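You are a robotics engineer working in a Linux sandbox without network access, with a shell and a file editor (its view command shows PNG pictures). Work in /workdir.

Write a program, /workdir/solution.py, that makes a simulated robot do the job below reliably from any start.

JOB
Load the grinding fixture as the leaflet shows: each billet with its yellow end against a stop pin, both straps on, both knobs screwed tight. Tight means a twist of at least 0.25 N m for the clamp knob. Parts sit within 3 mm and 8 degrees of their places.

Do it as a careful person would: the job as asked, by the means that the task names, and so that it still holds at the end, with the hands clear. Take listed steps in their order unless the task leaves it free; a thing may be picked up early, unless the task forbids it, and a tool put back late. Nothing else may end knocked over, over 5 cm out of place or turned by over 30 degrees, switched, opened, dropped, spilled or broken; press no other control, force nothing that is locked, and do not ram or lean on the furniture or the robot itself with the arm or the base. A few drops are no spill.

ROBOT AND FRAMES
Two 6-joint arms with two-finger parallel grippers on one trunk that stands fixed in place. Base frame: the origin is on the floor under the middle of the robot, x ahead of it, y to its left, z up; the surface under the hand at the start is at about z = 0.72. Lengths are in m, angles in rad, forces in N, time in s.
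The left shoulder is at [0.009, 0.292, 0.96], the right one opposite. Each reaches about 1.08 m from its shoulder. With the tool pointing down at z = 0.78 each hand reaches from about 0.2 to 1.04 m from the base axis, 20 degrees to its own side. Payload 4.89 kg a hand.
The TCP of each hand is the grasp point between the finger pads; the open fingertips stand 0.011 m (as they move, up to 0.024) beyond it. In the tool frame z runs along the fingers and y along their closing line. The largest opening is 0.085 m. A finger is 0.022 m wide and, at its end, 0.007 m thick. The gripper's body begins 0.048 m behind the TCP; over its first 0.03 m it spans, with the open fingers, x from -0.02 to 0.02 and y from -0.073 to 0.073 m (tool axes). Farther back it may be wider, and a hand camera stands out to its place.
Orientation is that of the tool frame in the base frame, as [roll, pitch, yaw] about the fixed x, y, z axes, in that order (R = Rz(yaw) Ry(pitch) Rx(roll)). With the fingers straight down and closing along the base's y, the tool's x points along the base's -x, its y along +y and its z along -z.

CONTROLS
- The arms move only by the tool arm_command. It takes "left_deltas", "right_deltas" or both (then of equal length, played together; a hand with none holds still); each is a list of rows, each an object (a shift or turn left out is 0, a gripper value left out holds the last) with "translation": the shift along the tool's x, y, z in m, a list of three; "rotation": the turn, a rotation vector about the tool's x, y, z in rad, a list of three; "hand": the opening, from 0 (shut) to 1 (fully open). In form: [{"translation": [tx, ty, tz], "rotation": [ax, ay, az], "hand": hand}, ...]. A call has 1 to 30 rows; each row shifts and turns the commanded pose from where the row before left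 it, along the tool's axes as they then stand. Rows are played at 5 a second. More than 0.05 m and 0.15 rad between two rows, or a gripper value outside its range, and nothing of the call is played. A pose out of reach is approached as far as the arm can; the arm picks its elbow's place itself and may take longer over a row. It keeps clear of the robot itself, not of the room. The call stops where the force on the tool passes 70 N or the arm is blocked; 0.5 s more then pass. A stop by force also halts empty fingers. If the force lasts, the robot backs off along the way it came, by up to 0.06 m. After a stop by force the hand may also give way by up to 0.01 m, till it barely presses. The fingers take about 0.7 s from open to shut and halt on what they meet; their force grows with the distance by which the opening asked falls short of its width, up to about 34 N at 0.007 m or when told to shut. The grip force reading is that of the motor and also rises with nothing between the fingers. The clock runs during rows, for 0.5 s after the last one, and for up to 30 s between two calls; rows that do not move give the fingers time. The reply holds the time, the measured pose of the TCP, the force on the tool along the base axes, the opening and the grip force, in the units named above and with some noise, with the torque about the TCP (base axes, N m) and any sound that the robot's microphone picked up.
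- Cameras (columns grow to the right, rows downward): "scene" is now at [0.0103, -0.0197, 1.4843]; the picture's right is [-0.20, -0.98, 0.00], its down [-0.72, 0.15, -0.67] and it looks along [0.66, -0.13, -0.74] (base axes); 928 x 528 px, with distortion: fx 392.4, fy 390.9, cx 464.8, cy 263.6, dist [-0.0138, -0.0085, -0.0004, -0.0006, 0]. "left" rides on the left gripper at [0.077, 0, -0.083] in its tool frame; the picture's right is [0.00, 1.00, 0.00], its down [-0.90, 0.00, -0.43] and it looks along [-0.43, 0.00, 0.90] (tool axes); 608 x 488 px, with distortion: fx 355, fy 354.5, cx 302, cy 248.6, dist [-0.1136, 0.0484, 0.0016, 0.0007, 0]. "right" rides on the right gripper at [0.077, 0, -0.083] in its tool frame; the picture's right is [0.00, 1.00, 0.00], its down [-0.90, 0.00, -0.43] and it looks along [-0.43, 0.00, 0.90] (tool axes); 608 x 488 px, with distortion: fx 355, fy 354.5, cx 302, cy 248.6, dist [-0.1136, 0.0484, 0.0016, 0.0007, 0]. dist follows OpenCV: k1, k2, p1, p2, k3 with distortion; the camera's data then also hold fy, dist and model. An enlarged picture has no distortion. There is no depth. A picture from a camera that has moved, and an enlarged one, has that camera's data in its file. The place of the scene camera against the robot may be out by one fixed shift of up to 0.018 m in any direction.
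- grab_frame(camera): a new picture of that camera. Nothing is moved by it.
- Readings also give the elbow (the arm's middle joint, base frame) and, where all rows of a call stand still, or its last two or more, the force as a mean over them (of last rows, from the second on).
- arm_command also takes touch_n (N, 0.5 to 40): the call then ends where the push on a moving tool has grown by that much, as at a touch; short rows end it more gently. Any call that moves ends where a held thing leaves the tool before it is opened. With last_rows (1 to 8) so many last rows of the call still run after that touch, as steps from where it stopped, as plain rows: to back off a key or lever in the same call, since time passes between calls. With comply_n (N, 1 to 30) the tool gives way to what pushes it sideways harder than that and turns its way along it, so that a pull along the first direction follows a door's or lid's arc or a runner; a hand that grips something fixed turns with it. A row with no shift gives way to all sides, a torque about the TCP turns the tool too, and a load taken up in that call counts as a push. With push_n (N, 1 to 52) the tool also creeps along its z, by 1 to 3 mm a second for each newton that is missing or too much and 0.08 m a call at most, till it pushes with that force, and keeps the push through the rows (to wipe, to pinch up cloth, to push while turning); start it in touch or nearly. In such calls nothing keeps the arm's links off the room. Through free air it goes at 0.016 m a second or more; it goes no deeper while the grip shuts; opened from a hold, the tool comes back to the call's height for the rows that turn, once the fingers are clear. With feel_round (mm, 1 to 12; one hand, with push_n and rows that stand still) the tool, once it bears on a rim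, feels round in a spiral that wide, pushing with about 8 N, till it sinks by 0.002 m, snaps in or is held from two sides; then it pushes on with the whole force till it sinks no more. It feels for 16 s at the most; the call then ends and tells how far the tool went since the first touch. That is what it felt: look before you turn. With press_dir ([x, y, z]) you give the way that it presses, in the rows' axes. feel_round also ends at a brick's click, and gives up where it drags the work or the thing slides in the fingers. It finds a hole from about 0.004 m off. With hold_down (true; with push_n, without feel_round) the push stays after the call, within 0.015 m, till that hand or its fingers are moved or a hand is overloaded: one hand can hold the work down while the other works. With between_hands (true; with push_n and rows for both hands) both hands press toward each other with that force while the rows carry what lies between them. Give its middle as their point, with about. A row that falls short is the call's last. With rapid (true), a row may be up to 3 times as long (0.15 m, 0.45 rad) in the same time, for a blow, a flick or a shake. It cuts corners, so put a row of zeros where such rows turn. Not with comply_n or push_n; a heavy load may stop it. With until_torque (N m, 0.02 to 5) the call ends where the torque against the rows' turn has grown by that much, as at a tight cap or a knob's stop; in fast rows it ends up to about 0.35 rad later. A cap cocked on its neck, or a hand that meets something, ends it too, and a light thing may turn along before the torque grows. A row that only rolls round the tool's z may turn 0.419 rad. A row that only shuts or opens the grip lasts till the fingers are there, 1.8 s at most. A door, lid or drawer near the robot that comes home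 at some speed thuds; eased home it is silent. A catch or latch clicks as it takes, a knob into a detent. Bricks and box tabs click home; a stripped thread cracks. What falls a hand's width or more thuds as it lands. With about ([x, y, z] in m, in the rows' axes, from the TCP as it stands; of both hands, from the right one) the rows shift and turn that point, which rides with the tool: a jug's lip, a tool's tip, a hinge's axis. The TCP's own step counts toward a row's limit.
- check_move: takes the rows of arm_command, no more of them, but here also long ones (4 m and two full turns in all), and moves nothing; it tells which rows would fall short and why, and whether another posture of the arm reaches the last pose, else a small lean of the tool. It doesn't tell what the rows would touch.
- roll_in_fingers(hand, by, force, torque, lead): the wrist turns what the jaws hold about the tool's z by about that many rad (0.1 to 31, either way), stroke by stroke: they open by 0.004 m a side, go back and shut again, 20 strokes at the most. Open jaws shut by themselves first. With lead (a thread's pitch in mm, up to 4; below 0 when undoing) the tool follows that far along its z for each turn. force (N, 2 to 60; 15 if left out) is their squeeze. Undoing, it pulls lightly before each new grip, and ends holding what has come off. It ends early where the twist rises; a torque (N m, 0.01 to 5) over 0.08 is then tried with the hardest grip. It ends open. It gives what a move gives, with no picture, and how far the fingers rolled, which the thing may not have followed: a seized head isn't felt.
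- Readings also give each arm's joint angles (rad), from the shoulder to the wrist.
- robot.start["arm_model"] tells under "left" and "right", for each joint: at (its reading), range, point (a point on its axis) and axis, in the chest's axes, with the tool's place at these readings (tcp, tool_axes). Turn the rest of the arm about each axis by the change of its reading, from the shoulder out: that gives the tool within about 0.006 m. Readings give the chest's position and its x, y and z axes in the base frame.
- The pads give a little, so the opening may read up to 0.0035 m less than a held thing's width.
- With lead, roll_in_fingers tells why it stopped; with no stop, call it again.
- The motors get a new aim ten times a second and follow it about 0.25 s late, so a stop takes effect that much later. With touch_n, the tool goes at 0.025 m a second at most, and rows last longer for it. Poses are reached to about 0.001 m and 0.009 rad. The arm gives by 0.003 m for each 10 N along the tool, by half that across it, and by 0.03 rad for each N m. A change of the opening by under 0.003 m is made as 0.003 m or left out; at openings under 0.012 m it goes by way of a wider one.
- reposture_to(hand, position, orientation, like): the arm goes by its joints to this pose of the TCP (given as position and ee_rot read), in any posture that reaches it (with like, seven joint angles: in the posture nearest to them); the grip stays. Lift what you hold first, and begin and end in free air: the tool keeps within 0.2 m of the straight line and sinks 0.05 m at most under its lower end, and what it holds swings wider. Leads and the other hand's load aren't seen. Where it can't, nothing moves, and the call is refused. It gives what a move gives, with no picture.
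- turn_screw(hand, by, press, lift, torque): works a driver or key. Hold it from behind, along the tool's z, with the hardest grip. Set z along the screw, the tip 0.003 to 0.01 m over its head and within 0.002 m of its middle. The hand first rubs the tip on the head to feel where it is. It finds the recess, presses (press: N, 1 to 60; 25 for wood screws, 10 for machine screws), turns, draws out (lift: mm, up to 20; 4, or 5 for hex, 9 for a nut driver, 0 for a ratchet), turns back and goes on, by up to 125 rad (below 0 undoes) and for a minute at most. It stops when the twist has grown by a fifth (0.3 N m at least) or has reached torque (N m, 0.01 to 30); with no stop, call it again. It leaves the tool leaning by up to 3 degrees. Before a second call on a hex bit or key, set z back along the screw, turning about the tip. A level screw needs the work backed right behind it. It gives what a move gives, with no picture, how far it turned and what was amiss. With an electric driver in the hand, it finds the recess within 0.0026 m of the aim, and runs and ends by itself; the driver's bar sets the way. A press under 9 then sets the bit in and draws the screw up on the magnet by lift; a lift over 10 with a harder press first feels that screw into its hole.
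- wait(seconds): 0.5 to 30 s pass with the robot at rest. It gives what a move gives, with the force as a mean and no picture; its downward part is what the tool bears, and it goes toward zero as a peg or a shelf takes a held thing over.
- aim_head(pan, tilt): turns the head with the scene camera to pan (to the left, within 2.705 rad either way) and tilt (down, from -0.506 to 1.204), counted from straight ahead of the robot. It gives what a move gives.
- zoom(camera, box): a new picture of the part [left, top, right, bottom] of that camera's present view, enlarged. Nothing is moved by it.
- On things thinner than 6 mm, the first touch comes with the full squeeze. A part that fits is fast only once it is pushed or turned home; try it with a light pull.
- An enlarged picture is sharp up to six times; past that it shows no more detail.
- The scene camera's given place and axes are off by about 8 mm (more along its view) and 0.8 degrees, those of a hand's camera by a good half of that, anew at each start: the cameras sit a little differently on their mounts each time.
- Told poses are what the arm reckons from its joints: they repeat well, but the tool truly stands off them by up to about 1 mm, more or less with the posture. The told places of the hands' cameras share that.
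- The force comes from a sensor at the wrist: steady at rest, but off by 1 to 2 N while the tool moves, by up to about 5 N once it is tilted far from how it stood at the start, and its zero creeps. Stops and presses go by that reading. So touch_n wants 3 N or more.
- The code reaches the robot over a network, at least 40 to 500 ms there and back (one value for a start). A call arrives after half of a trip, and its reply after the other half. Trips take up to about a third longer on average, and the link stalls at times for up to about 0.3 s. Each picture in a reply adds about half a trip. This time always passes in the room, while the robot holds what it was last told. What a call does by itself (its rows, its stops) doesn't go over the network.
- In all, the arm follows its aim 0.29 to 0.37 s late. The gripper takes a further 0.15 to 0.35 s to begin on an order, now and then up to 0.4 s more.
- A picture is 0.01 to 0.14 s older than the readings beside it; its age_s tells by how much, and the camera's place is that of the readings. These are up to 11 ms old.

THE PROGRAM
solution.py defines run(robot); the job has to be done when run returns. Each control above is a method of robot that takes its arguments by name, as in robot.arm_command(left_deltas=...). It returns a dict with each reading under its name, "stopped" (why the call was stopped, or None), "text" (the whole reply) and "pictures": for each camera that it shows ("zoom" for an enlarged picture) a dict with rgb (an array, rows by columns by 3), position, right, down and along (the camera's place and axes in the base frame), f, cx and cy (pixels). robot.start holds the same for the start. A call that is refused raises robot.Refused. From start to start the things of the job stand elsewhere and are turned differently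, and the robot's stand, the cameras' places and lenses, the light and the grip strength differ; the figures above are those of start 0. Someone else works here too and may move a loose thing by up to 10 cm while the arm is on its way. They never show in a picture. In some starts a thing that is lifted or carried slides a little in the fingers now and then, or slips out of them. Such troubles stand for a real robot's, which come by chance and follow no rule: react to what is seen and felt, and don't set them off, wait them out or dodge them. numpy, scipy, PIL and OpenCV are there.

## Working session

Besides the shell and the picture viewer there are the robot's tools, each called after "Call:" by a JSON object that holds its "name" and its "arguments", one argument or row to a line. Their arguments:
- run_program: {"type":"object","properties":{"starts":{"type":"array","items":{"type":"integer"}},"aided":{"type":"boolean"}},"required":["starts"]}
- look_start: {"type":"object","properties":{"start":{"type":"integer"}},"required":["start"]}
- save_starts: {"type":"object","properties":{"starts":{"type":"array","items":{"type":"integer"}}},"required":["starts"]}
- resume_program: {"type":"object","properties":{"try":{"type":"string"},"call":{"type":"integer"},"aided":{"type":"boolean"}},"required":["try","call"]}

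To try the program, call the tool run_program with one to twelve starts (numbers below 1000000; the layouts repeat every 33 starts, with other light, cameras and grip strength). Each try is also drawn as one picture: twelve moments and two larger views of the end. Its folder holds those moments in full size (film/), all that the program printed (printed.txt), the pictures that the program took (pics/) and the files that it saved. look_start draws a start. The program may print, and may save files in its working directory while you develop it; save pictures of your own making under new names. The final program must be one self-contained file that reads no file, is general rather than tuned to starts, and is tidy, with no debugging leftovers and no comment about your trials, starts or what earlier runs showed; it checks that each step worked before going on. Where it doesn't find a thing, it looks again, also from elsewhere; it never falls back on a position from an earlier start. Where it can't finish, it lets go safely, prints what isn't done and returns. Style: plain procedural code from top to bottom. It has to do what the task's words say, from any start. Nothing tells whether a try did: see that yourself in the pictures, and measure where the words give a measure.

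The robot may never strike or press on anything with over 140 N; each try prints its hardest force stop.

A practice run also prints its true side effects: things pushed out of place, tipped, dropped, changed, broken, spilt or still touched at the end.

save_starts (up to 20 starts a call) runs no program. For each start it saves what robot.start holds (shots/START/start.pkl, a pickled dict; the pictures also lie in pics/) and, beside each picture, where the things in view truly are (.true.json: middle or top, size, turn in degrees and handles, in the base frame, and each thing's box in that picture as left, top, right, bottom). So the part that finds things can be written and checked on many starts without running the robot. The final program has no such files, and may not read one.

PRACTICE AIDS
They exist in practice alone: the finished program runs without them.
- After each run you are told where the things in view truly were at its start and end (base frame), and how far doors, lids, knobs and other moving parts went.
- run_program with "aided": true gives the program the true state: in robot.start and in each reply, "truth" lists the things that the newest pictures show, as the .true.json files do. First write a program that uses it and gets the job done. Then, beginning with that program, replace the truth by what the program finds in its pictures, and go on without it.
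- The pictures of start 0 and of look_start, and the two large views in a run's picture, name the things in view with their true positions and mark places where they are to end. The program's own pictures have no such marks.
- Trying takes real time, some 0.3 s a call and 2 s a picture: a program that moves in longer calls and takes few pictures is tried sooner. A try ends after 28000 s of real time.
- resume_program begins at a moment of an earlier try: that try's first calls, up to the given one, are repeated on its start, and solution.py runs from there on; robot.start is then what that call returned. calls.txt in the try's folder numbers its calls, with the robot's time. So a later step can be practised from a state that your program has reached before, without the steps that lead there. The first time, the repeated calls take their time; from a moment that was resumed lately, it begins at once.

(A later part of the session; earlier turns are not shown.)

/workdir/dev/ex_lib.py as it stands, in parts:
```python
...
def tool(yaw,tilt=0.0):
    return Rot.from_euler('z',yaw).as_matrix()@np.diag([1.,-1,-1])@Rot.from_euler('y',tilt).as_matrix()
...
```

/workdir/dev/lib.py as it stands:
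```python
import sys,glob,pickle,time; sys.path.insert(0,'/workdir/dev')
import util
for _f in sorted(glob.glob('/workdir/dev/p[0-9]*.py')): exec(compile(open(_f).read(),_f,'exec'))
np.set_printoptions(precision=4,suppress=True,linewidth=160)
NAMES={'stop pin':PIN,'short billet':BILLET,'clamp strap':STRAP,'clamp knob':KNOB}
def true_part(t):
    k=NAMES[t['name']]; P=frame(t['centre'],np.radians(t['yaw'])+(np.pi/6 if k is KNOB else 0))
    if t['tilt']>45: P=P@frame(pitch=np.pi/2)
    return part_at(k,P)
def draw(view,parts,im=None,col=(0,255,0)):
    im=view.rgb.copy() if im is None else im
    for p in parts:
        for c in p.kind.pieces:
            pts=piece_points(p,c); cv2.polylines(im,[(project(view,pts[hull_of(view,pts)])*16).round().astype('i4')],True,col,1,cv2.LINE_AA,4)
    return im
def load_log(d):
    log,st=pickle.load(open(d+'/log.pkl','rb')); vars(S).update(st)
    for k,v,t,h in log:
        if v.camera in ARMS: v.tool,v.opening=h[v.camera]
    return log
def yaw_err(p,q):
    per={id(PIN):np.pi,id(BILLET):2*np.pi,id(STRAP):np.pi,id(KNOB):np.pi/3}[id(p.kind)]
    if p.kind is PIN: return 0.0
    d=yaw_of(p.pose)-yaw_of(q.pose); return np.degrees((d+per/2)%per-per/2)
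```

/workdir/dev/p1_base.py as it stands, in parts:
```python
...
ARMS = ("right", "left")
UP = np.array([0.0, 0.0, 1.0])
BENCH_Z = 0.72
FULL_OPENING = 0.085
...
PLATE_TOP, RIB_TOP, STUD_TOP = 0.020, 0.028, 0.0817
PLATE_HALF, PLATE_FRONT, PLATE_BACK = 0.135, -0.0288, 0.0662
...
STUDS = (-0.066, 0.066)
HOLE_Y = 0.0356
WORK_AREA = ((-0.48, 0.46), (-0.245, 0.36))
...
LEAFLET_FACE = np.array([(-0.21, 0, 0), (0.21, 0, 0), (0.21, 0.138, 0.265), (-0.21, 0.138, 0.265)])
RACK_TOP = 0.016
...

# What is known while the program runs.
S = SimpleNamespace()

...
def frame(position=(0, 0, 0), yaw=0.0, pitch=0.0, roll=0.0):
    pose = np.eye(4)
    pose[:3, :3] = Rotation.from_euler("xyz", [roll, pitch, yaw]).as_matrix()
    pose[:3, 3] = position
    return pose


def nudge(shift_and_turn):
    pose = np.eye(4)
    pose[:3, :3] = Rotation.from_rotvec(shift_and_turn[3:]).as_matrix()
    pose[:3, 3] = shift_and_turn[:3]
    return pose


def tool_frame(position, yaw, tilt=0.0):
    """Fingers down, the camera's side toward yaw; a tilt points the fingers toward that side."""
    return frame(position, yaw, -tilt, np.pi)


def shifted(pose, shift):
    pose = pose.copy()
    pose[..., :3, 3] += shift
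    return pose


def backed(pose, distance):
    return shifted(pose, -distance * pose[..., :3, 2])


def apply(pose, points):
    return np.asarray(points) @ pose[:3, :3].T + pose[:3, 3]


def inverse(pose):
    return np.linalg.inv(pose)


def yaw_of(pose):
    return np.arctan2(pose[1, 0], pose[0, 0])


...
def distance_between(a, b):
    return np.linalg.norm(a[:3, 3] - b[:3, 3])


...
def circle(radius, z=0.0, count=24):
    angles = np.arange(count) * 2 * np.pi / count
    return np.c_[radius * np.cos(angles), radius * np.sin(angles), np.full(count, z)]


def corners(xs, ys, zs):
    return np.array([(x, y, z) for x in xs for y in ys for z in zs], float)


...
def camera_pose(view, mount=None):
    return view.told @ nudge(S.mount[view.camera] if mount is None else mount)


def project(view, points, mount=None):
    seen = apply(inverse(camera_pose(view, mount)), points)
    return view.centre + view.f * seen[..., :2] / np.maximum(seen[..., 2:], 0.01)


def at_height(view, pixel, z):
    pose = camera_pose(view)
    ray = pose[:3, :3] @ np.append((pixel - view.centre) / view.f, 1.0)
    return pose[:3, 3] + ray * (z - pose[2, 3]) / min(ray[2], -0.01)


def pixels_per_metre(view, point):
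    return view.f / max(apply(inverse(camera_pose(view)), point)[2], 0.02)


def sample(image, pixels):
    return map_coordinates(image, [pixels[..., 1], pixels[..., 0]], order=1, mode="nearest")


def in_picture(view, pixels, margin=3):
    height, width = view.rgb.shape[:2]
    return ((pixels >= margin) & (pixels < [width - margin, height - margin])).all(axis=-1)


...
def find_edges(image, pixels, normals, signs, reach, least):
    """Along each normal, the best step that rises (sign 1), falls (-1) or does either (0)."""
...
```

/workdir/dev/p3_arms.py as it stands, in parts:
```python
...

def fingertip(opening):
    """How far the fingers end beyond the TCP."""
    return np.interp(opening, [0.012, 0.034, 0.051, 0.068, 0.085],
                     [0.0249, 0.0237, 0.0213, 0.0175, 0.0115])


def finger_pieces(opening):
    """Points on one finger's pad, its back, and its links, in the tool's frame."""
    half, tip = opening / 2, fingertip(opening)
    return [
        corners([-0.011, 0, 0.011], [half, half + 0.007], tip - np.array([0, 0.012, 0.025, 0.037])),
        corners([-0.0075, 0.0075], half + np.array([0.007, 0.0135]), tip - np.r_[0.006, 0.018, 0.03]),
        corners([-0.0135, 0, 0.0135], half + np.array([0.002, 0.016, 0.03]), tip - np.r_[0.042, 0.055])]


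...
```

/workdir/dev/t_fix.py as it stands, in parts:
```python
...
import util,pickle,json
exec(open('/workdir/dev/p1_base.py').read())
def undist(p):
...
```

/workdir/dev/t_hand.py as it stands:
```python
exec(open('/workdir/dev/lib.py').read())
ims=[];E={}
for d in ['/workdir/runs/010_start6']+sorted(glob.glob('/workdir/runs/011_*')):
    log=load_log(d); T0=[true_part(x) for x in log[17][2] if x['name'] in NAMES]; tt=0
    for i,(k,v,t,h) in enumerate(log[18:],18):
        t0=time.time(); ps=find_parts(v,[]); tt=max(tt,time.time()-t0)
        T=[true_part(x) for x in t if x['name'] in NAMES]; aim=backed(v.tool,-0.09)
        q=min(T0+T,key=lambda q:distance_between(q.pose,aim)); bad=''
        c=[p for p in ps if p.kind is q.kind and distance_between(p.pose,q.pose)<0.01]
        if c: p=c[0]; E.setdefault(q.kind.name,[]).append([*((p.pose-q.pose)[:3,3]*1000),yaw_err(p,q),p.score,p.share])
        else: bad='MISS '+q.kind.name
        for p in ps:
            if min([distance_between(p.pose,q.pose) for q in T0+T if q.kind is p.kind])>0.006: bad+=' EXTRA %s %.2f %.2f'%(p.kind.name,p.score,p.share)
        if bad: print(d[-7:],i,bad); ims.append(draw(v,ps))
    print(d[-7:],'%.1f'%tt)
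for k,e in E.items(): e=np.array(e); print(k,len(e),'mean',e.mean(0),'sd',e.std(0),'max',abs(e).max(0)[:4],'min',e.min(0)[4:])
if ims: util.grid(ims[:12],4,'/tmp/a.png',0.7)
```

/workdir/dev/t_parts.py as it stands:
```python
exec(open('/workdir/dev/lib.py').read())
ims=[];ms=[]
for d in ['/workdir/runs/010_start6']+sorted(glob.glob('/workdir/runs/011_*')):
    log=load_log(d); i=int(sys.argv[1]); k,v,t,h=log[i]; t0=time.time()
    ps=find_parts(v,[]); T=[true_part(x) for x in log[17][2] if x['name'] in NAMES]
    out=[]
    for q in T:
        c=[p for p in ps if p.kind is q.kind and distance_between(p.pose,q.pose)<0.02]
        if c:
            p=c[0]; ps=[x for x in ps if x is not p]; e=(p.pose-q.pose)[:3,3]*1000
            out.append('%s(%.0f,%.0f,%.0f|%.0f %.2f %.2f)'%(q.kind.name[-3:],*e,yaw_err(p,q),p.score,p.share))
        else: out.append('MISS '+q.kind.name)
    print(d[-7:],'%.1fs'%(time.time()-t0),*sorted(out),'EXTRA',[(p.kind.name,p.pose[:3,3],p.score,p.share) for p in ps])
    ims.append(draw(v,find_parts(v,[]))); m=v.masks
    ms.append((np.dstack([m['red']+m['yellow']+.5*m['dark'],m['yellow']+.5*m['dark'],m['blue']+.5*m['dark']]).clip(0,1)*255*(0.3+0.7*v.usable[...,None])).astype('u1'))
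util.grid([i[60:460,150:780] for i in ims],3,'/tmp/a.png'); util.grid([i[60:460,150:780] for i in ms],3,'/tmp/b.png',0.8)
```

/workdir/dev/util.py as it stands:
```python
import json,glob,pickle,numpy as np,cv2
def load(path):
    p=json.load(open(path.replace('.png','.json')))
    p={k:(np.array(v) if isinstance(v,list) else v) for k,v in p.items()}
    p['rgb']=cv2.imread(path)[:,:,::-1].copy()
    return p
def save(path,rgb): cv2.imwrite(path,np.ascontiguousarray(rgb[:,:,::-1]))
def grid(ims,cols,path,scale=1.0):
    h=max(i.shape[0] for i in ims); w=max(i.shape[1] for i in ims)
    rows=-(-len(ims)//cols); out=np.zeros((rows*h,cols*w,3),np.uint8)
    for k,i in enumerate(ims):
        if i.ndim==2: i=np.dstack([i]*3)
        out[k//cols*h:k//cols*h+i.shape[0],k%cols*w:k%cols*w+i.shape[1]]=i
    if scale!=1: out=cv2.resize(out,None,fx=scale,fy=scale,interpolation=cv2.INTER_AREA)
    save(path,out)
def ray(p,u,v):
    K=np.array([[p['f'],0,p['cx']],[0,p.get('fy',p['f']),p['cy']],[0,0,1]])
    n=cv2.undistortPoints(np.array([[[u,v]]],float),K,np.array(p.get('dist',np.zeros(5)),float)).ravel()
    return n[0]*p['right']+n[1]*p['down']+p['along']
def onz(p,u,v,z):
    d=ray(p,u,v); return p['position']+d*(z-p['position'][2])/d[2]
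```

View /tmp/a.png

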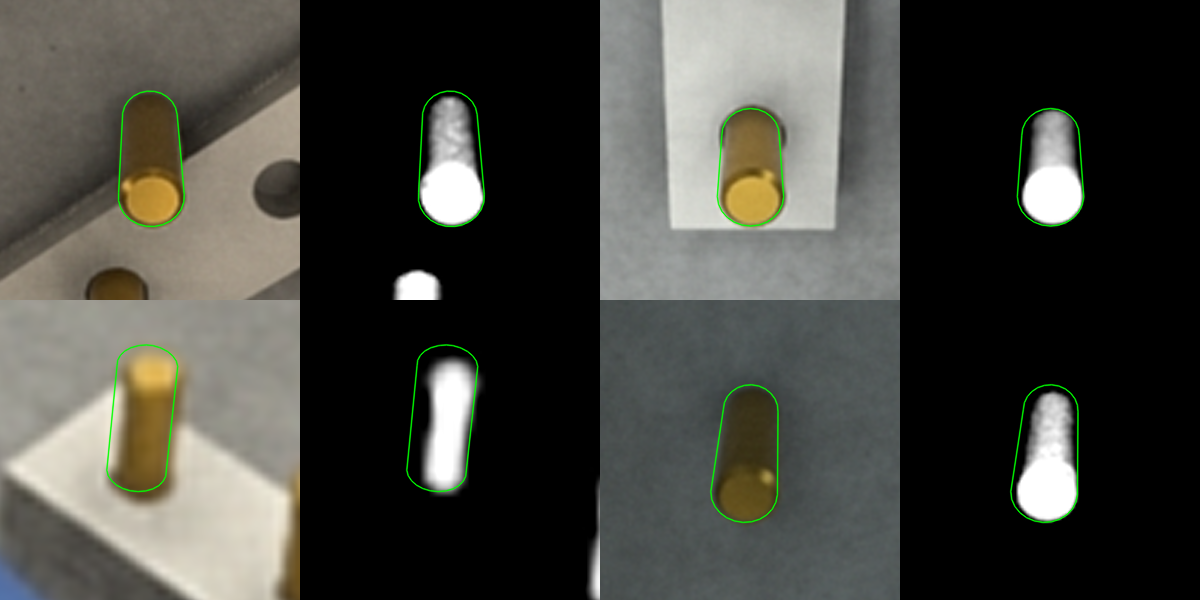

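```bash
cd /workdir/dev; cat > p2a_solids.py <<'E'


# ---------------------------------------------------------------- solid things

def box(pose, xs, ys, zs):
    """A box as the transform into its own frame and its half sizes."""
    limits = np.array([xs, ys, zs], float)
    return inverse(pose @ frame(limits.mean(axis=1))), np.abs(limits[:, 1] - limits[:, 0]) / 2


def distance_to(points, boxes):
    """The distance from each point to the nearest box; negative inside one."""
    into, half = (np.array(column) for column in zip(*boxes))
    x, y, z = (np.abs(points @ into[:, axis, :3].T + into[:, axis, 3]) - half[:, axis]
               for axis in range(3))
    outside = np.sqrt(np.maximum(x, 0) ** 2 + np.maximum(y, 0) ** 2 + np.maximum(z, 0) ** 2)
    return (outside + np.minimum(np.maximum(np.maximum(x, y), z), 0)).min(axis=-1)


def solids(parts, bench=True, studs=True):
    """Boxes for the bench, the wall, what stands fixed on the bench, and the given parts."""
    slope = np.arctan2(LEAFLET_FACE[2, 2], LEAFLET_FACE[2, 1])
    boxes = [box(S.fixture, (-2, 2), (0.45, 0.6), (0, 2)),
             box(S.fixture, (-PLATE_HALF, PLATE_HALF), (PLATE_FRONT, PLATE_BACK), (0, PLATE_TOP)),
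             box(S.fixture, (-0.155, 0.155), (0.004, 0.034), (0, 0.01)),
             box(S.rack, (-0.088, 0.088), (-0.016, 0.016), (0, RACK_TOP)),
             box(S.leaflet @ frame(roll=slope), (-0.21, 0.21), (0, 0.3), (-0.08, 0))]
    boxes += [box(S.fixture, (x + side * 0.0175, x + side * 0.0205), (-0.027, 0.0235), (0, RIB_TOP))
              for x in LANES for side in (-1, 1)]
    if bench:
        boxes.append(box(S.fixture, (-2, 2), (-2, 2), (-0.1, 0)))
    if studs:
        boxes += [box(S.fixture, (x - 0.005, x + 0.005), (-0.005, 0.005), (0, STUD_TOP))
                  for x in STUDS]
    for part in parts:
        boxes += [box(part.pose @ frame(yaw=yaw), *limits) for yaw, *limits in part.kind.boxes]
    return boxes
E
cat > p2b_parts.py <<'E'


# ---------------------------------------------------------------- the four kinds of parts

def fingertip(opening):
    """How far the fingers end beyond the TCP."""
    return np.interp(opening, [0.012, 0.034, 0.051, 0.068, 0.085],
                     [0.0249, 0.0237, 0.0213, 0.0175, 0.0115])


def grips_at(point, depth, width, heading, tilts, cost=0.0, seats=0.35, skew=0.0):
    """Grips, in the part's frame, whose fingers reach the depth beyond the point.

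    A skew grip comes in askew and turns the part as it shuts. Grips that are tilted no more than
    seats may put the part in its place; the others only fetch it.
    """
    grips = []
    for tilt in tilts:
        settled = backed(tool_frame(point, heading, tilt), fingertip(width) - depth)
        askew = backed(tool_frame(point, heading + skew, tilt), fingertip(width) - depth)
        for spare, extra in ((0.018, 0.0), (0.009, 0.5)):
            grips.append(SimpleNamespace(
                pose=askew, settled=settled, width=width, seats=abs(tilt) <= seats,
                opening=min(width + spare + 0.035 * abs(skew), FULL_OPENING),
                cost=cost + extra + 2 * abs(tilt) + 6 * abs(skew)))
    return grips


def turns_about_z(count):
    return [frame(yaw=2 * np.pi * step / count) for step in range(count)]


def pin_kind():
    body = np.vstack([circle(radius, z) for radius, z in
                      ((0.005, -0.021), (0.006, -0.02), (0.006, 0.02), (0.005, 0.021))])
    return SimpleNamespace(
        name="stop pin", pieces={"yellow": body},
        boxes=[(0, (-0.006, 0.006), (-0.006, 0.006), (-0.021, 0.021))],
        rests=[(np.eye(4), 0), (frame(pitch=np.pi / 2), np.pi)],
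        alike=np.array([flip @ turn for turn in turns_about_z(24)
                        for flip in (np.eye(4), frame(pitch=np.pi))]),
        grips=grips_at((0, 0, 0.0115), 0.0095, 0.012, 0, (0, -0.33, 0.33, 0.7))
        + grips_at((0, 0, -0.005), -0.0046, 0.012, 0, (-np.pi / 4, np.pi / 4), 2.0),
        places=[frame([x, HOLE_Y, 0.027]) for x in LANES], entry=0.014, floor=PLATE_TOP)


def billet_kind():
    rounding = circle(0.004)[:, [0, 2, 1]]
    body, end = [(corners([-0.0125, 0.0125], ys, [-0.0125, 0.0125])[:, None] + rounding)
                 .reshape(-1, 3) for ys in ((-0.035, 0.021), (0.021, 0.035))]
    tilts, grips = (0, -0.33, 0.33, -0.55, 0.55, 0.78), []
    for heading in (-np.pi / 2, np.pi / 2):
        grips += grips_at((0, 0, 0.006), 0.0105, 0.070, heading + np.pi / 2, tilts, 1.0, -1)
        for y in (-0.0165, 0, 0.0165):
            for skew in (0, -0.21, 0.21, -0.42, 0.42):
                grips += grips_at((0, y, 0.006), 0.0105, 0.033, heading, tilts, 15 * abs(y),
                                  0.35 if y < 0 and not skew else -1, skew)
    return SimpleNamespace(
        name="billet", pieces={"yellow": end, "dark": body},
        boxes=[(0, (-0.0165, 0.0165), (-0.035, 0.035), (-0.0165, 0.0165))],
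        rests=[(np.eye(4), 2 * np.pi)],
        alike=np.array([frame(pitch=step * np.pi / 2) for step in range(4)]), grips=grips,
        places=[frame([x, HOLE_Y - 0.041, 0.0365]) for x in LANES], entry=0.008, floor=0.0)


def strap_kind():
    bar = (-0.047, 0.047), (-0.013, 0.013), (-0.004, 0.01)
    lug = (-0.014, 0.014), (-0.013, 0.013), (-0.01, -0.004)
    return SimpleNamespace(
        name="strap", pieces={"blue": corners(*bar)}, boxes=[(0, *bar), (0, *lug)],
        rests=[(np.eye(4), np.pi)], alike=np.array(turns_about_z(2)),
        grips=[grip for x in (0, -0.015, 0.015) for grip in
               grips_at((x, 0, 0.0045), 0.0055, 0.026, 0, (0, -0.33, 0.33, 0.6), 50 * abs(x))],
        places=[frame([x, 0, 0.057]) for x in STUDS], entry=0.0347, floor=0.0)


def knob_kind():
    lobe = np.vstack([circle(radius, z) for radius, z in
                      ((0.0024, 0.0), (0.0036, 0.003), (0.0036, 0.0102), (0.0022, 0.013))])
    return SimpleNamespace(
        name="knob", pieces={"red": (circle(0.017, 0, 6)[:, None] + lobe).reshape(-1, 3)},
        boxes=[(step * np.pi / 3, (-0.02, 0.02), (-0.007, 0.007), (-0.013, 0.013))
               for step in range(3)],
        rests=[(np.eye(4), np.pi / 3)], alike=np.array(turns_about_z(24)),
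        grips=grips_at((0, 0, 0.007), 0.006, 0.041, 0, (0, -0.33, 0.33, 0.6), seats=0.0),
        places=[frame([x, 0, 0.080]) for x in STUDS], entry=0.0147, floor=0.0)


PIN, BILLET, STRAP, KNOB = KINDS = pin_kind(), billet_kind(), strap_kind(), knob_kind()


def part_at(kind, pose, floor=0.0):
    """A part; what it has below the floor, a height over the bench, is hidden in a hole."""
    return SimpleNamespace(kind=kind, pose=pose, floor=floor)


def is_upright(part):
    return part.pose[2, 2] > 0.9


def body_of(kind):
    """Points all over the part's boxes, in its own frame."""
    return np.vstack([apply(frame(yaw=yaw), corners(*[
        np.linspace(low, high, 2 + int((high - low) / 0.013)) for low, high in limits]))
        for yaw, *limits in kind.boxes])


def shown_points(part, points):
    points = apply(part.pose, points)
    return np.c_[points[:, :2], np.maximum(points[:, 2], BENCH_Z + part.floor - 0.001)]


# ---------------------------------------------------------------- seeing the parts

def hull_of(view, points):
    """Those of the points that make up their outline in the view, in order."""
    pixels = project(view, points).astype(np.float32)
    return points[cv2.convexHull(pixels, returnPoints=False).ravel()]


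def paint(image, view, points, value, origin=(0, 0)):
    points = points[apply(inverse(camera_pose(view)), points)[:, 2] > 0.02]
    if len(points):
        pixels = project(view, hull_of(view, points)) - origin
        cv2.fillConvexPoly(image, np.round(16 * pixels).astype(np.int32), value, shift=4)


def filled_in(points):
    """Four corners, given in order, as a grid of points between them."""
    a, b = np.meshgrid(*[np.linspace(0, 1, 30)] * 2)
    return (points[0] + a.reshape(-1, 1) * (points[1] - points[0])
            + b.reshape(-1, 1) * (points[3] - points[0]))


def read_colours(view):
    """Give the view a shade and a mask for each colour, and the region where parts can show."""
    view.usable = np.zeros(view.rgb.shape[:2], np.uint8)
    area = corners(*[np.linspace(*span, 30) for span in WORK_AREA], [0, 0.04])
    paint(view.usable, view, apply(S.fixture, area), 1)
    bench = view.rgb[view.usable > 0]
    bench = np.median(bench[bench.sum(axis=1) >= np.percentile(bench.sum(axis=1), 35)], axis=0)
    rgb = cv2.GaussianBlur((view.rgb / bench).astype(np.float32), (0, 0), 0.7)
    red, green, blue = rgb.transpose(2, 0, 1)
    wide = np.ones((int(0.07 * view.f / max(camera_pose(view)[2, 3] - BENCH_Z, 0.1)),) * 2)
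    bright = np.minimum(rgb.mean(axis=2), 1.0)
    bright /= np.maximum(cv2.morphologyEx(bright, cv2.MORPH_CLOSE, wide), 0.45)
    view.shades = {"yellow": green - blue, "blue": blue - red, "red": red - green, "dark": -bright}
    yellow = np.maximum(green - blue, 0) / (red + 0.15)
    levels = {"yellow": cv2.morphologyEx(yellow, cv2.MORPH_TOPHAT, wide) - 0.19,
              "blue": (blue - red) / (blue + 0.15) - 0.28,
              "red": (red - green - np.abs(green - blue)) / (red + 0.15) - 0.25}
    levels["dark"] = np.minimum(0.56 - bright, -np.max(list(levels.values()), axis=0))
    view.masks = {colour: np.clip(0.5 + level / 0.16, 0, 1) for colour, level in levels.items()}
    paint(view.usable, view, apply(S.leaflet, filled_in(LEAFLET_FACE) + (0, 0.004, 0.008)), 0)
    if view.camera in ARMS:
        for piece in finger_pieces(view.opening):
            for side in (-1, 1):
                paint(view.usable, view, apply(view.tool, piece * [1, side, 1]), 0)
    return view


def outline(view, part):
    """Points along the part's outline, their outward normals in the picture, and their colours."""
    ring = hull_of(view, shown_points(part, np.vstack(list(part.kind.pieces.values()))))
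    ring = np.vstack([ring, ring[:1]])
    along = np.diff(project(view, ring), axis=0)
    run = np.r_[0, np.cumsum(np.linalg.norm(along, axis=1))]
    marks = np.linspace(0, run[-1], 100, endpoint=False)
    points = np.array([np.interp(marks, run, values) for values in ring.T]).T
    along = along[np.searchsorted(run, marks, "right") - 1]
    colours = list(part.kind.pieces)
    return (points, along[:, ::-1] * [1, -1] / np.linalg.norm(along, axis=1, keepdims=True),
            np.where(apply(inverse(part.pose), points)[:, 1] > 0.021, colours[0], colours[-1]))


def fit_part(view, part, spread, others, axes=None, reach=0.004):
    """Fit a part's pose to its outline; the result's share says how much of the outline fits.

    spread says how far it may shift along, and turn about, the axes (else upright ones through
    its middle). The other parts and what stands on the bench may hide some of it.
    """
    axes = frame(part.pose[:3, 3]) if axes is None else axes
    held, values, hiding = inverse(axes) @ part.pose, np.zeros(6), solids(others)
    scale = pixels_per_metre(view, part.pose[:3, 3])

    def pose_of(v):
        return axes @ nudge(v * spread) @ held

    def misses(v):
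        placed = project(view, apply(pose_of(v) @ inverse(part.pose), points[found]))
        return ((placed - marks[found]) * normals[found]).sum(axis=1)

    for width in (reach, reach, reach / 2, 0.001, 0.001):
        part = part_at(part.kind, pose_of(values), part.floor)
        points, normals, colours = outline(view, part)
        pixels = project(view, points)
        sight = camera_pose(view)[:3, 3] - points
        sight /= np.linalg.norm(sight, axis=1, keepdims=True)
        sight = points + np.arange(0.004, 0.09, 0.003)[:, None, None] * sight
        seen = (distance_to(sight, hiding).min(axis=0) > 0) & in_picture(view, pixels)
        seen &= sample(view.usable, pixels + 2 * normals) > 0
        found, marks = np.zeros(len(points), bool), pixels.copy()
        for colour in part.kind.pieces:
            mine = colours == colour
            found[mine], marks[mine] = find_edges(view.shades[colour], pixels[mine], normals[mine],
                                                  -np.ones(mine.sum()), max(width * scale, 2), 0.04)
        found &= seen
        values = least_squares(lambda v: np.append(misses(v), v), values, loss="cauchy",
                               f_scale=max(0.7, width * scale / 4)).x
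    result = part_at(part.kind, pose_of(values), part.floor)
    result.share = (np.abs(misses(values)) < max(1.2, 0.0007 * scale)).sum() / max(seen.sum(), 35)
    return result


def match(view, masks, part, slack):
    """Slide the part's silhouette over the masks; gives the best score and the part moved there."""
    pieces = {colour: shown_points(part, points) for colour, points in part.kind.pieces.items()}
    pixels = project(view, np.vstack(list(pieces.values())))
    rim = int(0.004 * pixels_per_metre(view, part.pose[:3, 3])) + 3
    origin = np.floor(pixels.min(axis=0)).astype(int) - rim
    size = np.ceil(pixels.max(axis=0)).astype(int) + rim - origin
    labels = np.zeros(size[::-1], np.uint8)
    eye = camera_pose(view)[:3, 3]
    colours = sorted(pieces, key=lambda colour: -np.linalg.norm(pieces[colour].mean(axis=0) - eye))
    for label, colour in enumerate(colours, 1):
        paint(labels, view, pieces[colour], label, origin)
    outside = cv2.distanceTransform((labels == 0).astype(np.uint8), cv2.DIST_L2, 3)

    def cover(colour, region):
        window = cv2.getRectSubPix(masks[colour], size + 2 * slack, origin + (size - 1) / 2)
        return cv2.matchTemplate(window, np.float32(region / (region.sum() + 1)), cv2.TM_CCORR)

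    fills = np.array([cover(colour, labels == label) for label, colour in enumerate(colours, 1)])
    score = (fills.min(axis=0) + fills.mean(axis=0)) / 2
    score -= 0.7 * sum(cover(colour, (outside > 0.4 * rim) & (outside < rim)) for colour in colours)
    row, column = np.unravel_index(score.argmax(), score.shape)
    centre = part.pose[:3, 3]
    moved = at_height(view, project(view, centre) + (column - slack, row - slack), centre[2])
    return score[row, column], part_at(part.kind, shifted(part.pose, moved - centre), part.floor)


def resting_parts(view, kind, pixel, supports):
    """The ways in which a part could rest with its first colour at that pixel."""
    found = []
    for level in (0.0, PLATE_TOP, RIB_TOP, 0.047, 0.053, 0.067):
        if distance_to(at_height(view, pixel, BENCH_Z + level), supports) > 0.03:
            continue
        for rest, period in kind.rests:
            height = BENCH_Z + level - apply(rest, body_of(kind))[:, 2].min()
            for yaw in np.arange(0, period + 1e-6, np.pi / 18):
                pose = frame((0, 0, height), yaw) @ rest
                middle = apply(pose, next(iter(kind.pieces.values())).mean(axis=0))
                pose = shifted(pose, at_height(view, pixel, middle[2]) - middle)
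                if distance_to(apply(pose, body_of(kind)), supports).min() < 0.005:
                    found.append(part_at(kind, pose))
    if kind is PIN:
        pose = frame(at_height(view, pixel, BENCH_Z + 0.031) - 0.006 * UP)
        if (np.abs(apply(inverse(S.rack), pose[:3, 3])[:2]) < (0.085, 0.011)).all():
            found.append(part_at(PIN, pose, RACK_TOP))
    return found


def likelihood(score, part, supports):
    """A match's score, less where the part would hover or cut into things, more where upright."""
    gap = distance_to(shown_points(part, body_of(part.kind)), supports).min()
    return score + 0.12 * is_upright(part) - 0.5 * (part.pose[2, 3] - BENCH_Z) - 40 * abs(gap)


def find_parts(view, known, kinds=(KNOB, STRAP, BILLET, PIN)):
    """The loose parts that the view shows beside the known ones."""
    unexplained, found = view.usable.copy(), []
    for part in known:
        paint(unexplained, view, shown_points(part, 1.15 * body_of(part.kind)), 0)
    for kind in kinds:
        untried = np.ones_like(unexplained)
        for _ in range(12):
            blobs = (view.masks[next(iter(kind.pieces))] > 0.5) * unexplained * untried
            count, labels, stats, centres = cv2.connectedComponentsWithStats(blobs)
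            if count < 2:
                break
            label = 1 + stats[1:, 4].argmax()
            scale = pixels_per_metre(view, at_height(view, centres[label], BENCH_Z))
            if stats[label, 4] < (0.009 * scale) ** 2:
                break
            masks = {colour: np.where(unexplained, view.masks[colour], np.float32(0.3))
                     for colour in kind.pieces}
            supports = solids(known + found, studs=False)
            matches = [match(view, masks, part, int(stats[label, 2:4].max() / 3) + 3)
                       for part in resting_parts(view, kind, centres[label], supports)]
            matches.sort(key=lambda item: -likelihood(*item, supports))
            part = max((fit_part(view, part, RESTING, known + found) for _, part in matches[:3]),
                       key=lambda part: round(part.share, 1))
            if matches[0][0] > 0.45 and part.share < 0.75:
                leaning = fit_part(view, part, LEANING, known + found)
                part = leaning if leaning.share > part.share + 0.15 else part
            part.score = matches[0][0]
            if part.score > 0.45 and part.share > 0.4:
                found.append(part)
                paint(unexplained, view, shown_points(part, 1.15 * body_of(kind)), 0)
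            else:
                untried[labels == label] = 0
    return found
E
python - <<'E'
s=open('/workdir/dev/p3_arms.py').read()
a=s.index('def fingertip'); b=s.index('def finger_pieces')
s=s[:a]+s[b:]
open('/workdir/dev/p3_arms.py','w').write(s)
s=open('/workdir/dev/p1_base.py').read()
s=s.replace('''
# What is known''','''
# How far a part may shift and turn in a fit: on the level, leaning on something, in the fingers.
RESTING = np.array([0.01, 0.01, 0, 0, 0, 0.3])
LEANING = np.array([0.01, 0.01, 0.005, 0.2, 0.2, 0.3])
PINCHED = np.array([0.003, 0.0005, 0.003, 0.005, 0.08, 0.01])

# What is known''')
open('/workdir/dev/p1_base.py','w').write(s)
s=open('/workdir/dev/lib.py').read()
s=s.replace("pts=piece_points(p,c); cv2.polylines(im,[(project(view,pts[hull_of(view,pts)])*16)","pts=shown_points(p,p.kind.pieces[c]); cv2.polylines(im,[(project(view,hull_of(view,pts))*16)")
open('/workdir/dev/lib.py','w').write(s)
for f in ('t_parts.py','t_hand.py'):
    s=open('/workdir/dev/'+f).read().replace('find_parts(v,','find_parts(read_colours(v),'); open('/workdir/dev/'+f,'w').write(s)
E
python t_parts.py 17 | sed 's/np.float64//g'; python t_hand.py | grep -v EXTRA
```

```text
_start6 2.2s let(-0,-1,0|0 0.86 1.00) let(0,0,0|0 0.89 1.00) let(1,-1,0|0 0.83 0.98) let(2,-1,0|-0 0.88 0.99) nob(-0,1,0|1 0.64 1.00) nob(-2,1,0|0 0.61 1.00) pin(-0,-1,0|0 0.85 1.00) pin(-1,-0,0|0 0.76 1.00) pin(-1,-0,0|0 0.80 1.00) pin(-2,0,-0|0 0.77 1.00) rap(-0,1,0|0 0.90 0.95) rap(-1,0,0|-1 0.88 0.96) EXTRA []
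start12 2.5s let(-0,-0,0|1 0.89 0.99) let(-0,-1,0|0 0.89 0.95) let(0,-1,0|-0 0.83 1.00) let(0,-1,0|1 0.84 1.00) nob(-0,-2,0|-0 0.63 1.00) nob(1,-2,0|-0 0.64 1.00) pin(1,-1,0|0 0.74 1.00) pin(1,-1,0|0 0.75 1.00) pin(1,-1,0|0 0.75 1.00) pin(1,-1,0|0 0.76 1.00) rap(1,-1,0|0 0.92 0.89) rap(1,-2,0|0 0.93 0.89) EXTRA []
start13 2.2s let(-0,0,0|1 0.84 1.00) let(-0,1,0|-1 0.88 0.99) let(0,0,0|1 0.88 1.00) let(0,1,0|0 0.86 1.00) nob(1,-1,0|-0 0.63 1.00) nob(1,-1,0|0 0.64 1.00) pin(2,-1,-0|0 0.73 1.00) pin(2,-1,-0|0 0.73 1.00) pin(2,-1,-0|0 0.74 1.00) pin(2,-1,0|0 0.73 1.00) rap(2,-2,0|-1 0.88 0.99) rap(2,-2,0|-1 0.91 0.99) EXTRA []
start15 2.2s let(-1,1,0|2 0.75 0.99) let(-1,2,0|-0 0.80 0.98) let(-2,0,0|1 0.86 0.95) let(-2,1,0|2 0.87 1.00) nob(-1,-0,0|0 0.68 1.00) nob(0,-1,0|-0 0.59 1.00) pin(-0,0,0|0 0.79 1.00) pin(-0,0,0|0 0.80 1.00) pin(1,-0,-0|0 0.79 1.00) pin(1,-0,0|0 0.80 1.00) rap(0,-0,0|-0 0.91 0.99) rap(0,-0,0|0 0.91 1.00) EXTRA []
start19 2.2s let(-0,1,0|-2 0.88 1.00) let(-0,2,0|2 0.89 1.00) let(0,1,0|1 0.89 1.00) let(1,2,0|1 0.89 1.00) nob(0,1,0|-0 0.65 1.00) nob(1,0,0|-1 0.60 1.00) pin(1,0,0|0 0.67 1.00) pin(1,0,0|0 0.69 1.00) pin(1,1,0|0 0.65 1.00) pin(3,1,0|0 0.58 1.00) rap(1,1,-0|-0 0.88 0.98) rap(1,1,0|-0 0.90 0.99) EXTRA []
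_start2 2.0s let(-0,-0,0|-1 0.87 1.00) let(-1,-0,0|-0 0.86 0.99) let(-1,-1,0|0 0.81 0.98) let(0,0,0|1 0.84 1.00) nob(-0,-0,0|1 0.71 1.00) nob(-1,-0,0|0 0.61 1.00) pin(-0,-0,0|0 0.74 1.00) pin(-0,0,0|0 0.73 1.00) pin(-1,-0,0|0 0.72 1.00) pin(0,-0,0|0 0.73 1.00) rap(-0,-1,0|-1 0.93 0.93) rap(0,0,0|0 0.92 0.90) EXTRA []
_start4 2.5s let(1,0,0|1 0.83 1.00) let(1,1,0|-0 0.83 0.98) let(1,2,0|0 0.88 1.00) let(2,1,0|1 0.84 0.99) nob(1,1,0|0 0.65 1.00) nob(1,1,0|0 0.69 1.00) pin(1,0,0|0 0.79 1.00) pin(1,1,0|0 0.76 1.00) pin(1,1,0|0 0.76 1.00) pin(1,1,0|0 0.77 1.00) rap(1,1,-0|-0 0.90 1.00) rap(1,2,0|-0 0.93 0.95) EXTRA []
_start9 2.3s let(0,-1,0|1 0.82 0.98) let(1,-0,0|-1 0.76 0.91) let(1,-0,1|1 0.87 0.99) let(1,-0,1|1 0.90 0.99) nob(1,-1,0|0 0.61 1.00) nob(1,-1,0|0 0.62 1.00) pin(2,-1,0|0 0.72 1.00) pin(2,-1,0|0 0.72 1.00) pin(2,-1,0|0 0.73 1.00) pin(2,-1,0|0 0.73 1.00) rap(2,-1,-0|0 0.93 0.90) rap(2,-2,-0|-0 0.92 0.90) EXTRA []
_start6 2.1
start12 30 MISS billet
start12 2.5
start13 2.4
start15 2.8
start19 3.3
_start2 2.4
_start4 3.2
_start9 30 MISS billet
_start9 2.9
stop pin 32 mean [ 0.0284 -0.6541 -0.1361  0.      0.8305  0.9984] sd [0.6488 0.8604 0.7576 0.     0.0335 0.0044] max [1.7682 1.7808 4.3541 0.    ] min [0.7676 0.98  ]
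strap 16 mean [0.5747 0.0733 0.     0.0792 0.9023 0.9425] sd [0.6947 1.9392 0.     0.284  0.026  0.0576] max [2.449  3.9208 0.     0.6067] min [0.8458 0.88  ]
knob 16 mean [-0.0801 -0.7903  0.      0.1248  0.6137  1.    ] sd [0.5699 0.9904 0.     0.3757 0.0186 0.    ] max [1.2706 2.4893 0.     0.8136] min [0.5869 1.    ]
billet 27 mean [-0.2746  0.1807  0.5     0.0497  0.8318  0.9737] sd [0.5084 0.925  0.     0.3661 0.0781 0.0134] max [1.1525 1.8331 0.5    0.8404] min [0.6087 0.93  ]
```

```bash
cd /workdir/dev; cat > /tmp/t.py <<'E'
exec(open('/workdir/dev/lib.py').read())
ims=[];E={}
for d in ['/workdir/runs/010_start6']+sorted(glob.glob('/workdir/runs/011_*')):
    log=load_log(d); T0=[true_part(x) for x in log[17][2] if x['name'] in NAMES]
    for i,(k,v,t,h) in enumerate(log[18:],18):
        aim=backed(v.tool,-0.09); q=min(T0,key=lambda q:distance_between(q.pose,aim))
        if distance_between(q.pose,aim)>0.03: continue
        read_colours(v); q.floor=RACK_TOP if q.kind is PIN and q.pose[2,3]>0.744 else 0
        p=fit_part(v,q,RESTING,[]); e=v.tool[:3,:3].T@(p.pose-q.pose)[:3,3]*1000
        if p.share>0.5: E.setdefault(q.kind.name,[]).append(e[:2])
        if q.kind is STRAP and len(ims)<6:
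            print(e,np.degrees(yaw_of(v.tool)).round()); u=project(v,p.pose[:3,3]); z=2.6
            w=SimpleNamespace(**vars(v)); w.f=v.f*z; w.centre=(v.centre-u)*z+(130,300)
            w.rgb=cv2.warpAffine(v.rgb,np.array([[z,0,130-z*u[0]],[0,z,300-z*u[1]]]),(260,600),flags=cv2.INTER_CUBIC)
            im=draw(w,[p]); cv2.polylines(im,[(project(w,apply(p.pose,circle(0.006,0.01)))*16).astype('i4')],True,(0,255,0),1,cv2.LINE_AA,4); ims.append(im)
for k,e in E.items(): print(k,np.mean(e,0),np.std(e,0))
util.grid(ims,6,'/tmp/a.png')
E
python /tmp/t.py
```

```text
[-1.9707 -0.3093 -0.0022] -125.0
[-2.2928 -0.8661 -0.006 ] -162.0
[-3.8755  0.5597  0.0081] 86.0
[-1.6674 -0.6615 -0.0057] -102.0
[ 0.2863 -0.7603  0.0033] -150.0
[-0.1344 -0.753  -0.0002] -164.0
stop pin [ 0.6568 -0.0253] [0.878  0.6005]
strap [-1.1836 -0.1601] [1.5053 0.5437]
knob [ 0.8129 -0.2971] [0.6418 0.8796]
billet [-0.1979  0.1688] [0.6767 0.8676]
```

View /tmp/a.png

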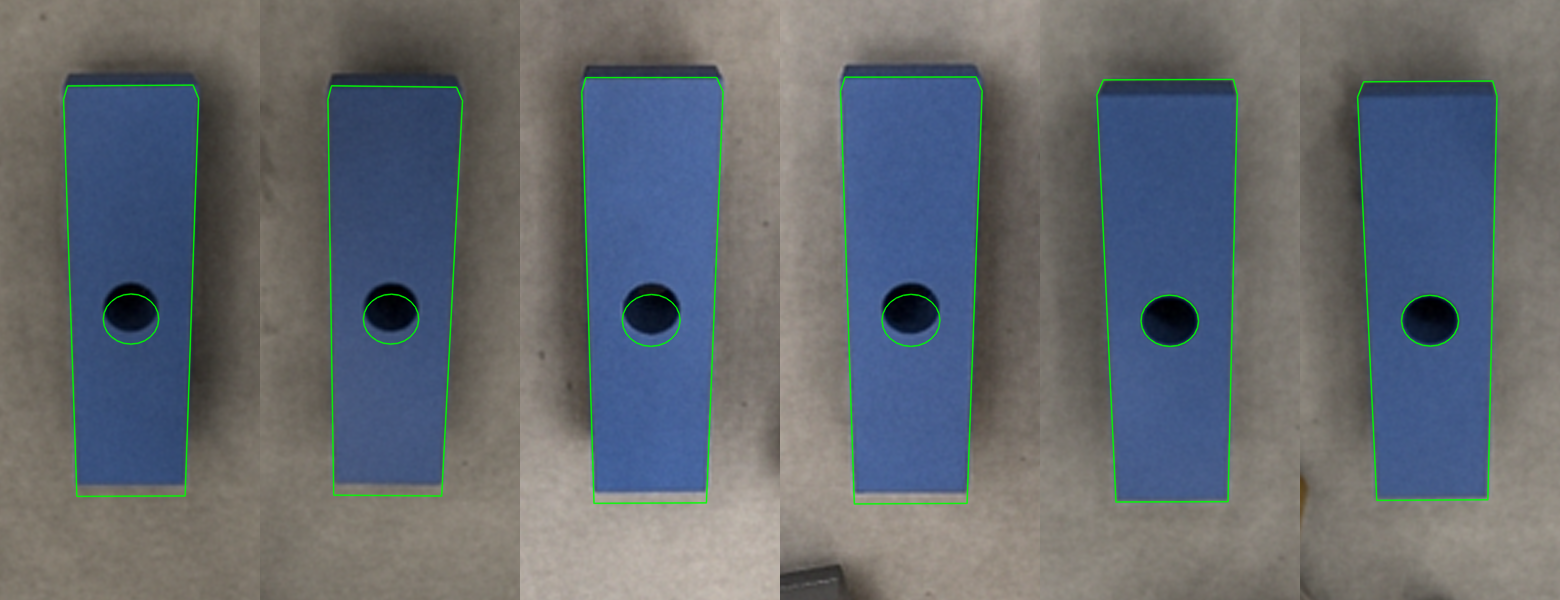

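```bash
cd /workdir/dev; python - <<'E'
s=open('p2b_parts.py').read()
a=s.index('    view.shades = {"yellow"'); b=s.index('    paint(view.usable, view, apply(S.leaflet')
s=s[:a]+'''    yellow = cv2.morphologyEx(np.maximum(green - blue, 0) / (red + 0.15), cv2.MORPH_TOPHAT, wide)
    levels = {"yellow": yellow - 0.19, "blue": (blue - red) / (blue + 0.15) - 0.24,
              "red": (red - green - np.abs(green - blue)) / (red + 0.15) - 0.22}
    view.shades = {colour: np.minimum(level, 0.22) for colour, level in levels.items()}
    view.shades["dark"] = -bright
    levels["dark"] = np.minimum(0.56 - bright, -np.max(list(levels.values()), axis=0))
    view.masks = {colour: np.clip(0.5 + level / 0.16, 0, 1) for colour, level in levels.items()}
'''+s[b:]
open('p2b_parts.py','w').write(s)
E
python /tmp/t.py; python t_hand.py | grep -v -e EXTRA -e start;  python t_parts.py 17 | sed 's/np.float64//g' | cut -c1-400
```

```text
[ 0.6    -0.2326  0.0025] -125.0
[ 0.3131 -0.8475 -0.0007] -162.0
[-1.4793  0.4352  0.0032] 86.0
[ 0.8485 -0.5553 -0.0003] -102.0
[ 0.2912 -0.8229  0.0035] -150.0
[-0.1786 -0.8544 -0.0001] -164.0
stop pin [0.5239 0.0621] [0.8982 0.5763]
strap [ 0.0456 -0.1256] [0.9045 0.5425]
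knob [ 0.8017 -0.2972] [0.6506 0.8763]
billet [-0.1374  0.1692] [0.7333 0.8726]
stop pin 32 mean [-0.0056 -0.4277 -0.25    0.      0.8305  0.9876] sd [0.5272 0.9258 0.9682 0.     0.0335 0.0232] max [1.2646 1.5585 4.     0.    ] min [0.7676 0.89  ]
strap 16 mean [ 0.073  -0.4148  0.      0.0726  0.9126  0.9962] sd [0.4297 0.8792 0.     0.2638 0.0287 0.0122] max [1.0569 1.7264 0.     0.5614] min [0.8496 0.95  ]
knob 16 mean [-0.101  -0.7827  0.      0.0257  0.6277  0.9975] sd [0.5468 0.9992 0.     0.3521 0.0181 0.0075] max [1.2509 2.5408 0.     0.816 ] min [0.6001 0.97  ]
billet 27 mean [-0.2924  0.2102  0.5     0.0609  0.8317  0.9693] sd [0.5151 0.9755 0.     0.3871 0.078  0.0121] max [1.1212 1.8408 0.5    0.9783] min [0.6087 0.94  ]
_start6 2.3s let(0,-1,0|-1 0.83 0.98) let(0,-2,0|-1 0.86 1.00) let(1,-0,0|0 0.89 1.00) let(2,-1,0|-0 0.88 1.00) nob(-1,1,0|-1 0.66 1.00) nob(-2,1,0|-0 0.64 1.00) pin(-1,-0,-0|0 0.77 1.00) pin(-1,-0,0|0 0.76 1.00) pin(-1,-1,0|0 0.85 1.00) pin(0,-1,0|0 0.80 1.00) rap(-0,1,0|0 0.91 0.90) rap(-1,-0,0|-1 0.90 0.91) EXTRA []
start12 2.7s let(-0,-1,0|0 0.89 0.97) let(-0,-1,0|1 0.84 0.98) let(0,-1,0|-0 0.83 1.00) let(0,-1,0|1 0.89 1.00) nob(-1,-2,-0|-0 0.66 1.00) nob(0,-2,0|1 0.67 1.00) pin(1,-1,0|0 0.74 1.00) pin(1,-1,0|0 0.75 1.00) pin(1,-1,0|0 0.75 1.00) pin(1,-1,0|0 0.76 1.00) rap(1,-1,-0|0 0.93 0.88) rap(1,-1,0|0 0.94 0.88) EXTRA []
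start13 2.6s let(-0,0,0|-0 0.88 0.98) let(0,0,0|1 0.84 1.00) let(0,1,0|-0 0.86 0.99) let(1,0,0|1 0.88 1.00) nob(0,-1,0|-2 0.66 1.00) nob(0,-1,0|-2 0.67 1.00) pin(2,-1,-0|0 0.74 1.00) pin(2,-1,0|0 0.73 1.00) pin(2,-2,-0|0 0.73 1.00) pin(3,-1,-0|0 0.73 1.00) rap(1,-2,0|-0 0.93 1.00) rap(2,-2,0|-0 0.90 1.00) EXTRA []
start15 2.9s let(-0,0,0|1 0.75 0.98) let(-1,0,0|0 0.87 0.99) let(-2,-0,0|1 0.86 1.00) let(-2,2,0|0 0.80 0.98) nob(-1,-0,0|0 0.71 1.00) nob(-1,-1,0|-0 0.62 1.00) pin(2,-0,0|0 0.80 1.00) pin(2,-1,-0|0 0.79 1.00) pin(2,-1,0|0 0.80 1.00) pin(2,0,0|0 0.79 1.00) rap(0,-0,0|-0 0.92 0.92) rap(0,-1,-0|0 0.94 0.97) EXTRA []
start19 2.5s let(-1,2,0|-1 0.88 0.99) let(0,1,0|0 0.89 1.00) let(1,1,0|1 0.89 0.99) let(1,1,0|1 0.89 1.00) nob(-0,1,0|0 0.68 1.00) nob(0,1,0|0 0.64 1.00) pin(2,0,0|0 0.65 1.00) pin(2,0,0|0 0.67 1.00) pin(2,0,0|0 0.69 1.00) pin(3,0,0|0 0.58 1.00) rap(0,1,0|-0 0.92 0.97) rap(1,1,0|-1 0.91 0.98) EXTRA []
_start2 2.3s let(-0,1,0|-1 0.87 1.00) let(-1,-0,0|-1 0.81 0.98) let(-1,-1,0|1 0.86 0.98) let(1,-0,0|0 0.84 0.99) nob(-1,0,-0|-2 0.73 1.00) nob(-1,0,0|0 0.64 1.00) pin(-0,-0,0|0 0.72 1.00) pin(0,-0,0|0 0.74 1.00) pin(0,0,0|0 0.73 1.00) pin(1,-1,0|0 0.73 1.00) rap(-0,-0,-0|-1 0.95 0.89) rap(0,0,0|1 0.94 0.89) EXTRA []
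_start4 2.7s let(1,1,0|-1 0.83 0.98) let(1,1,0|0 0.84 0.98) let(1,1,0|1 0.88 1.00) let(2,0,0|0 0.83 1.00) nob(0,1,0|-1 0.67 1.00) nob(0,1,0|2 0.72 1.00) pin(1,0,0|0 0.79 1.00) pin(1,1,0|0 0.76 1.00) pin(2,1,0|0 0.76 1.00) pin(2,1,0|0 0.77 1.00) rap(1,1,0|-0 0.94 0.89) rap(1,1,0|0 0.91 1.00) EXTRA []
_start9 2.7s let(-0,-1,0|0 0.82 0.98) let(1,-0,0|-0 0.76 0.93) let(1,-1,1|1 0.87 0.99) let(1,0,1|0 0.90 1.00) nob(1,-1,0|-0 0.64 1.00) nob(1,-1,0|0 0.65 1.00) pin(2,-1,0|0 0.72 1.00) pin(2,-1,0|0 0.72 1.00) pin(2,-1,0|0 0.73 1.00) pin(2,-1,0|0 0.73 1.00) rap(1,-2,0|0 0.94 0.88) rap(2,-1,0|-0 0.95 0.88) EXTRA []
```

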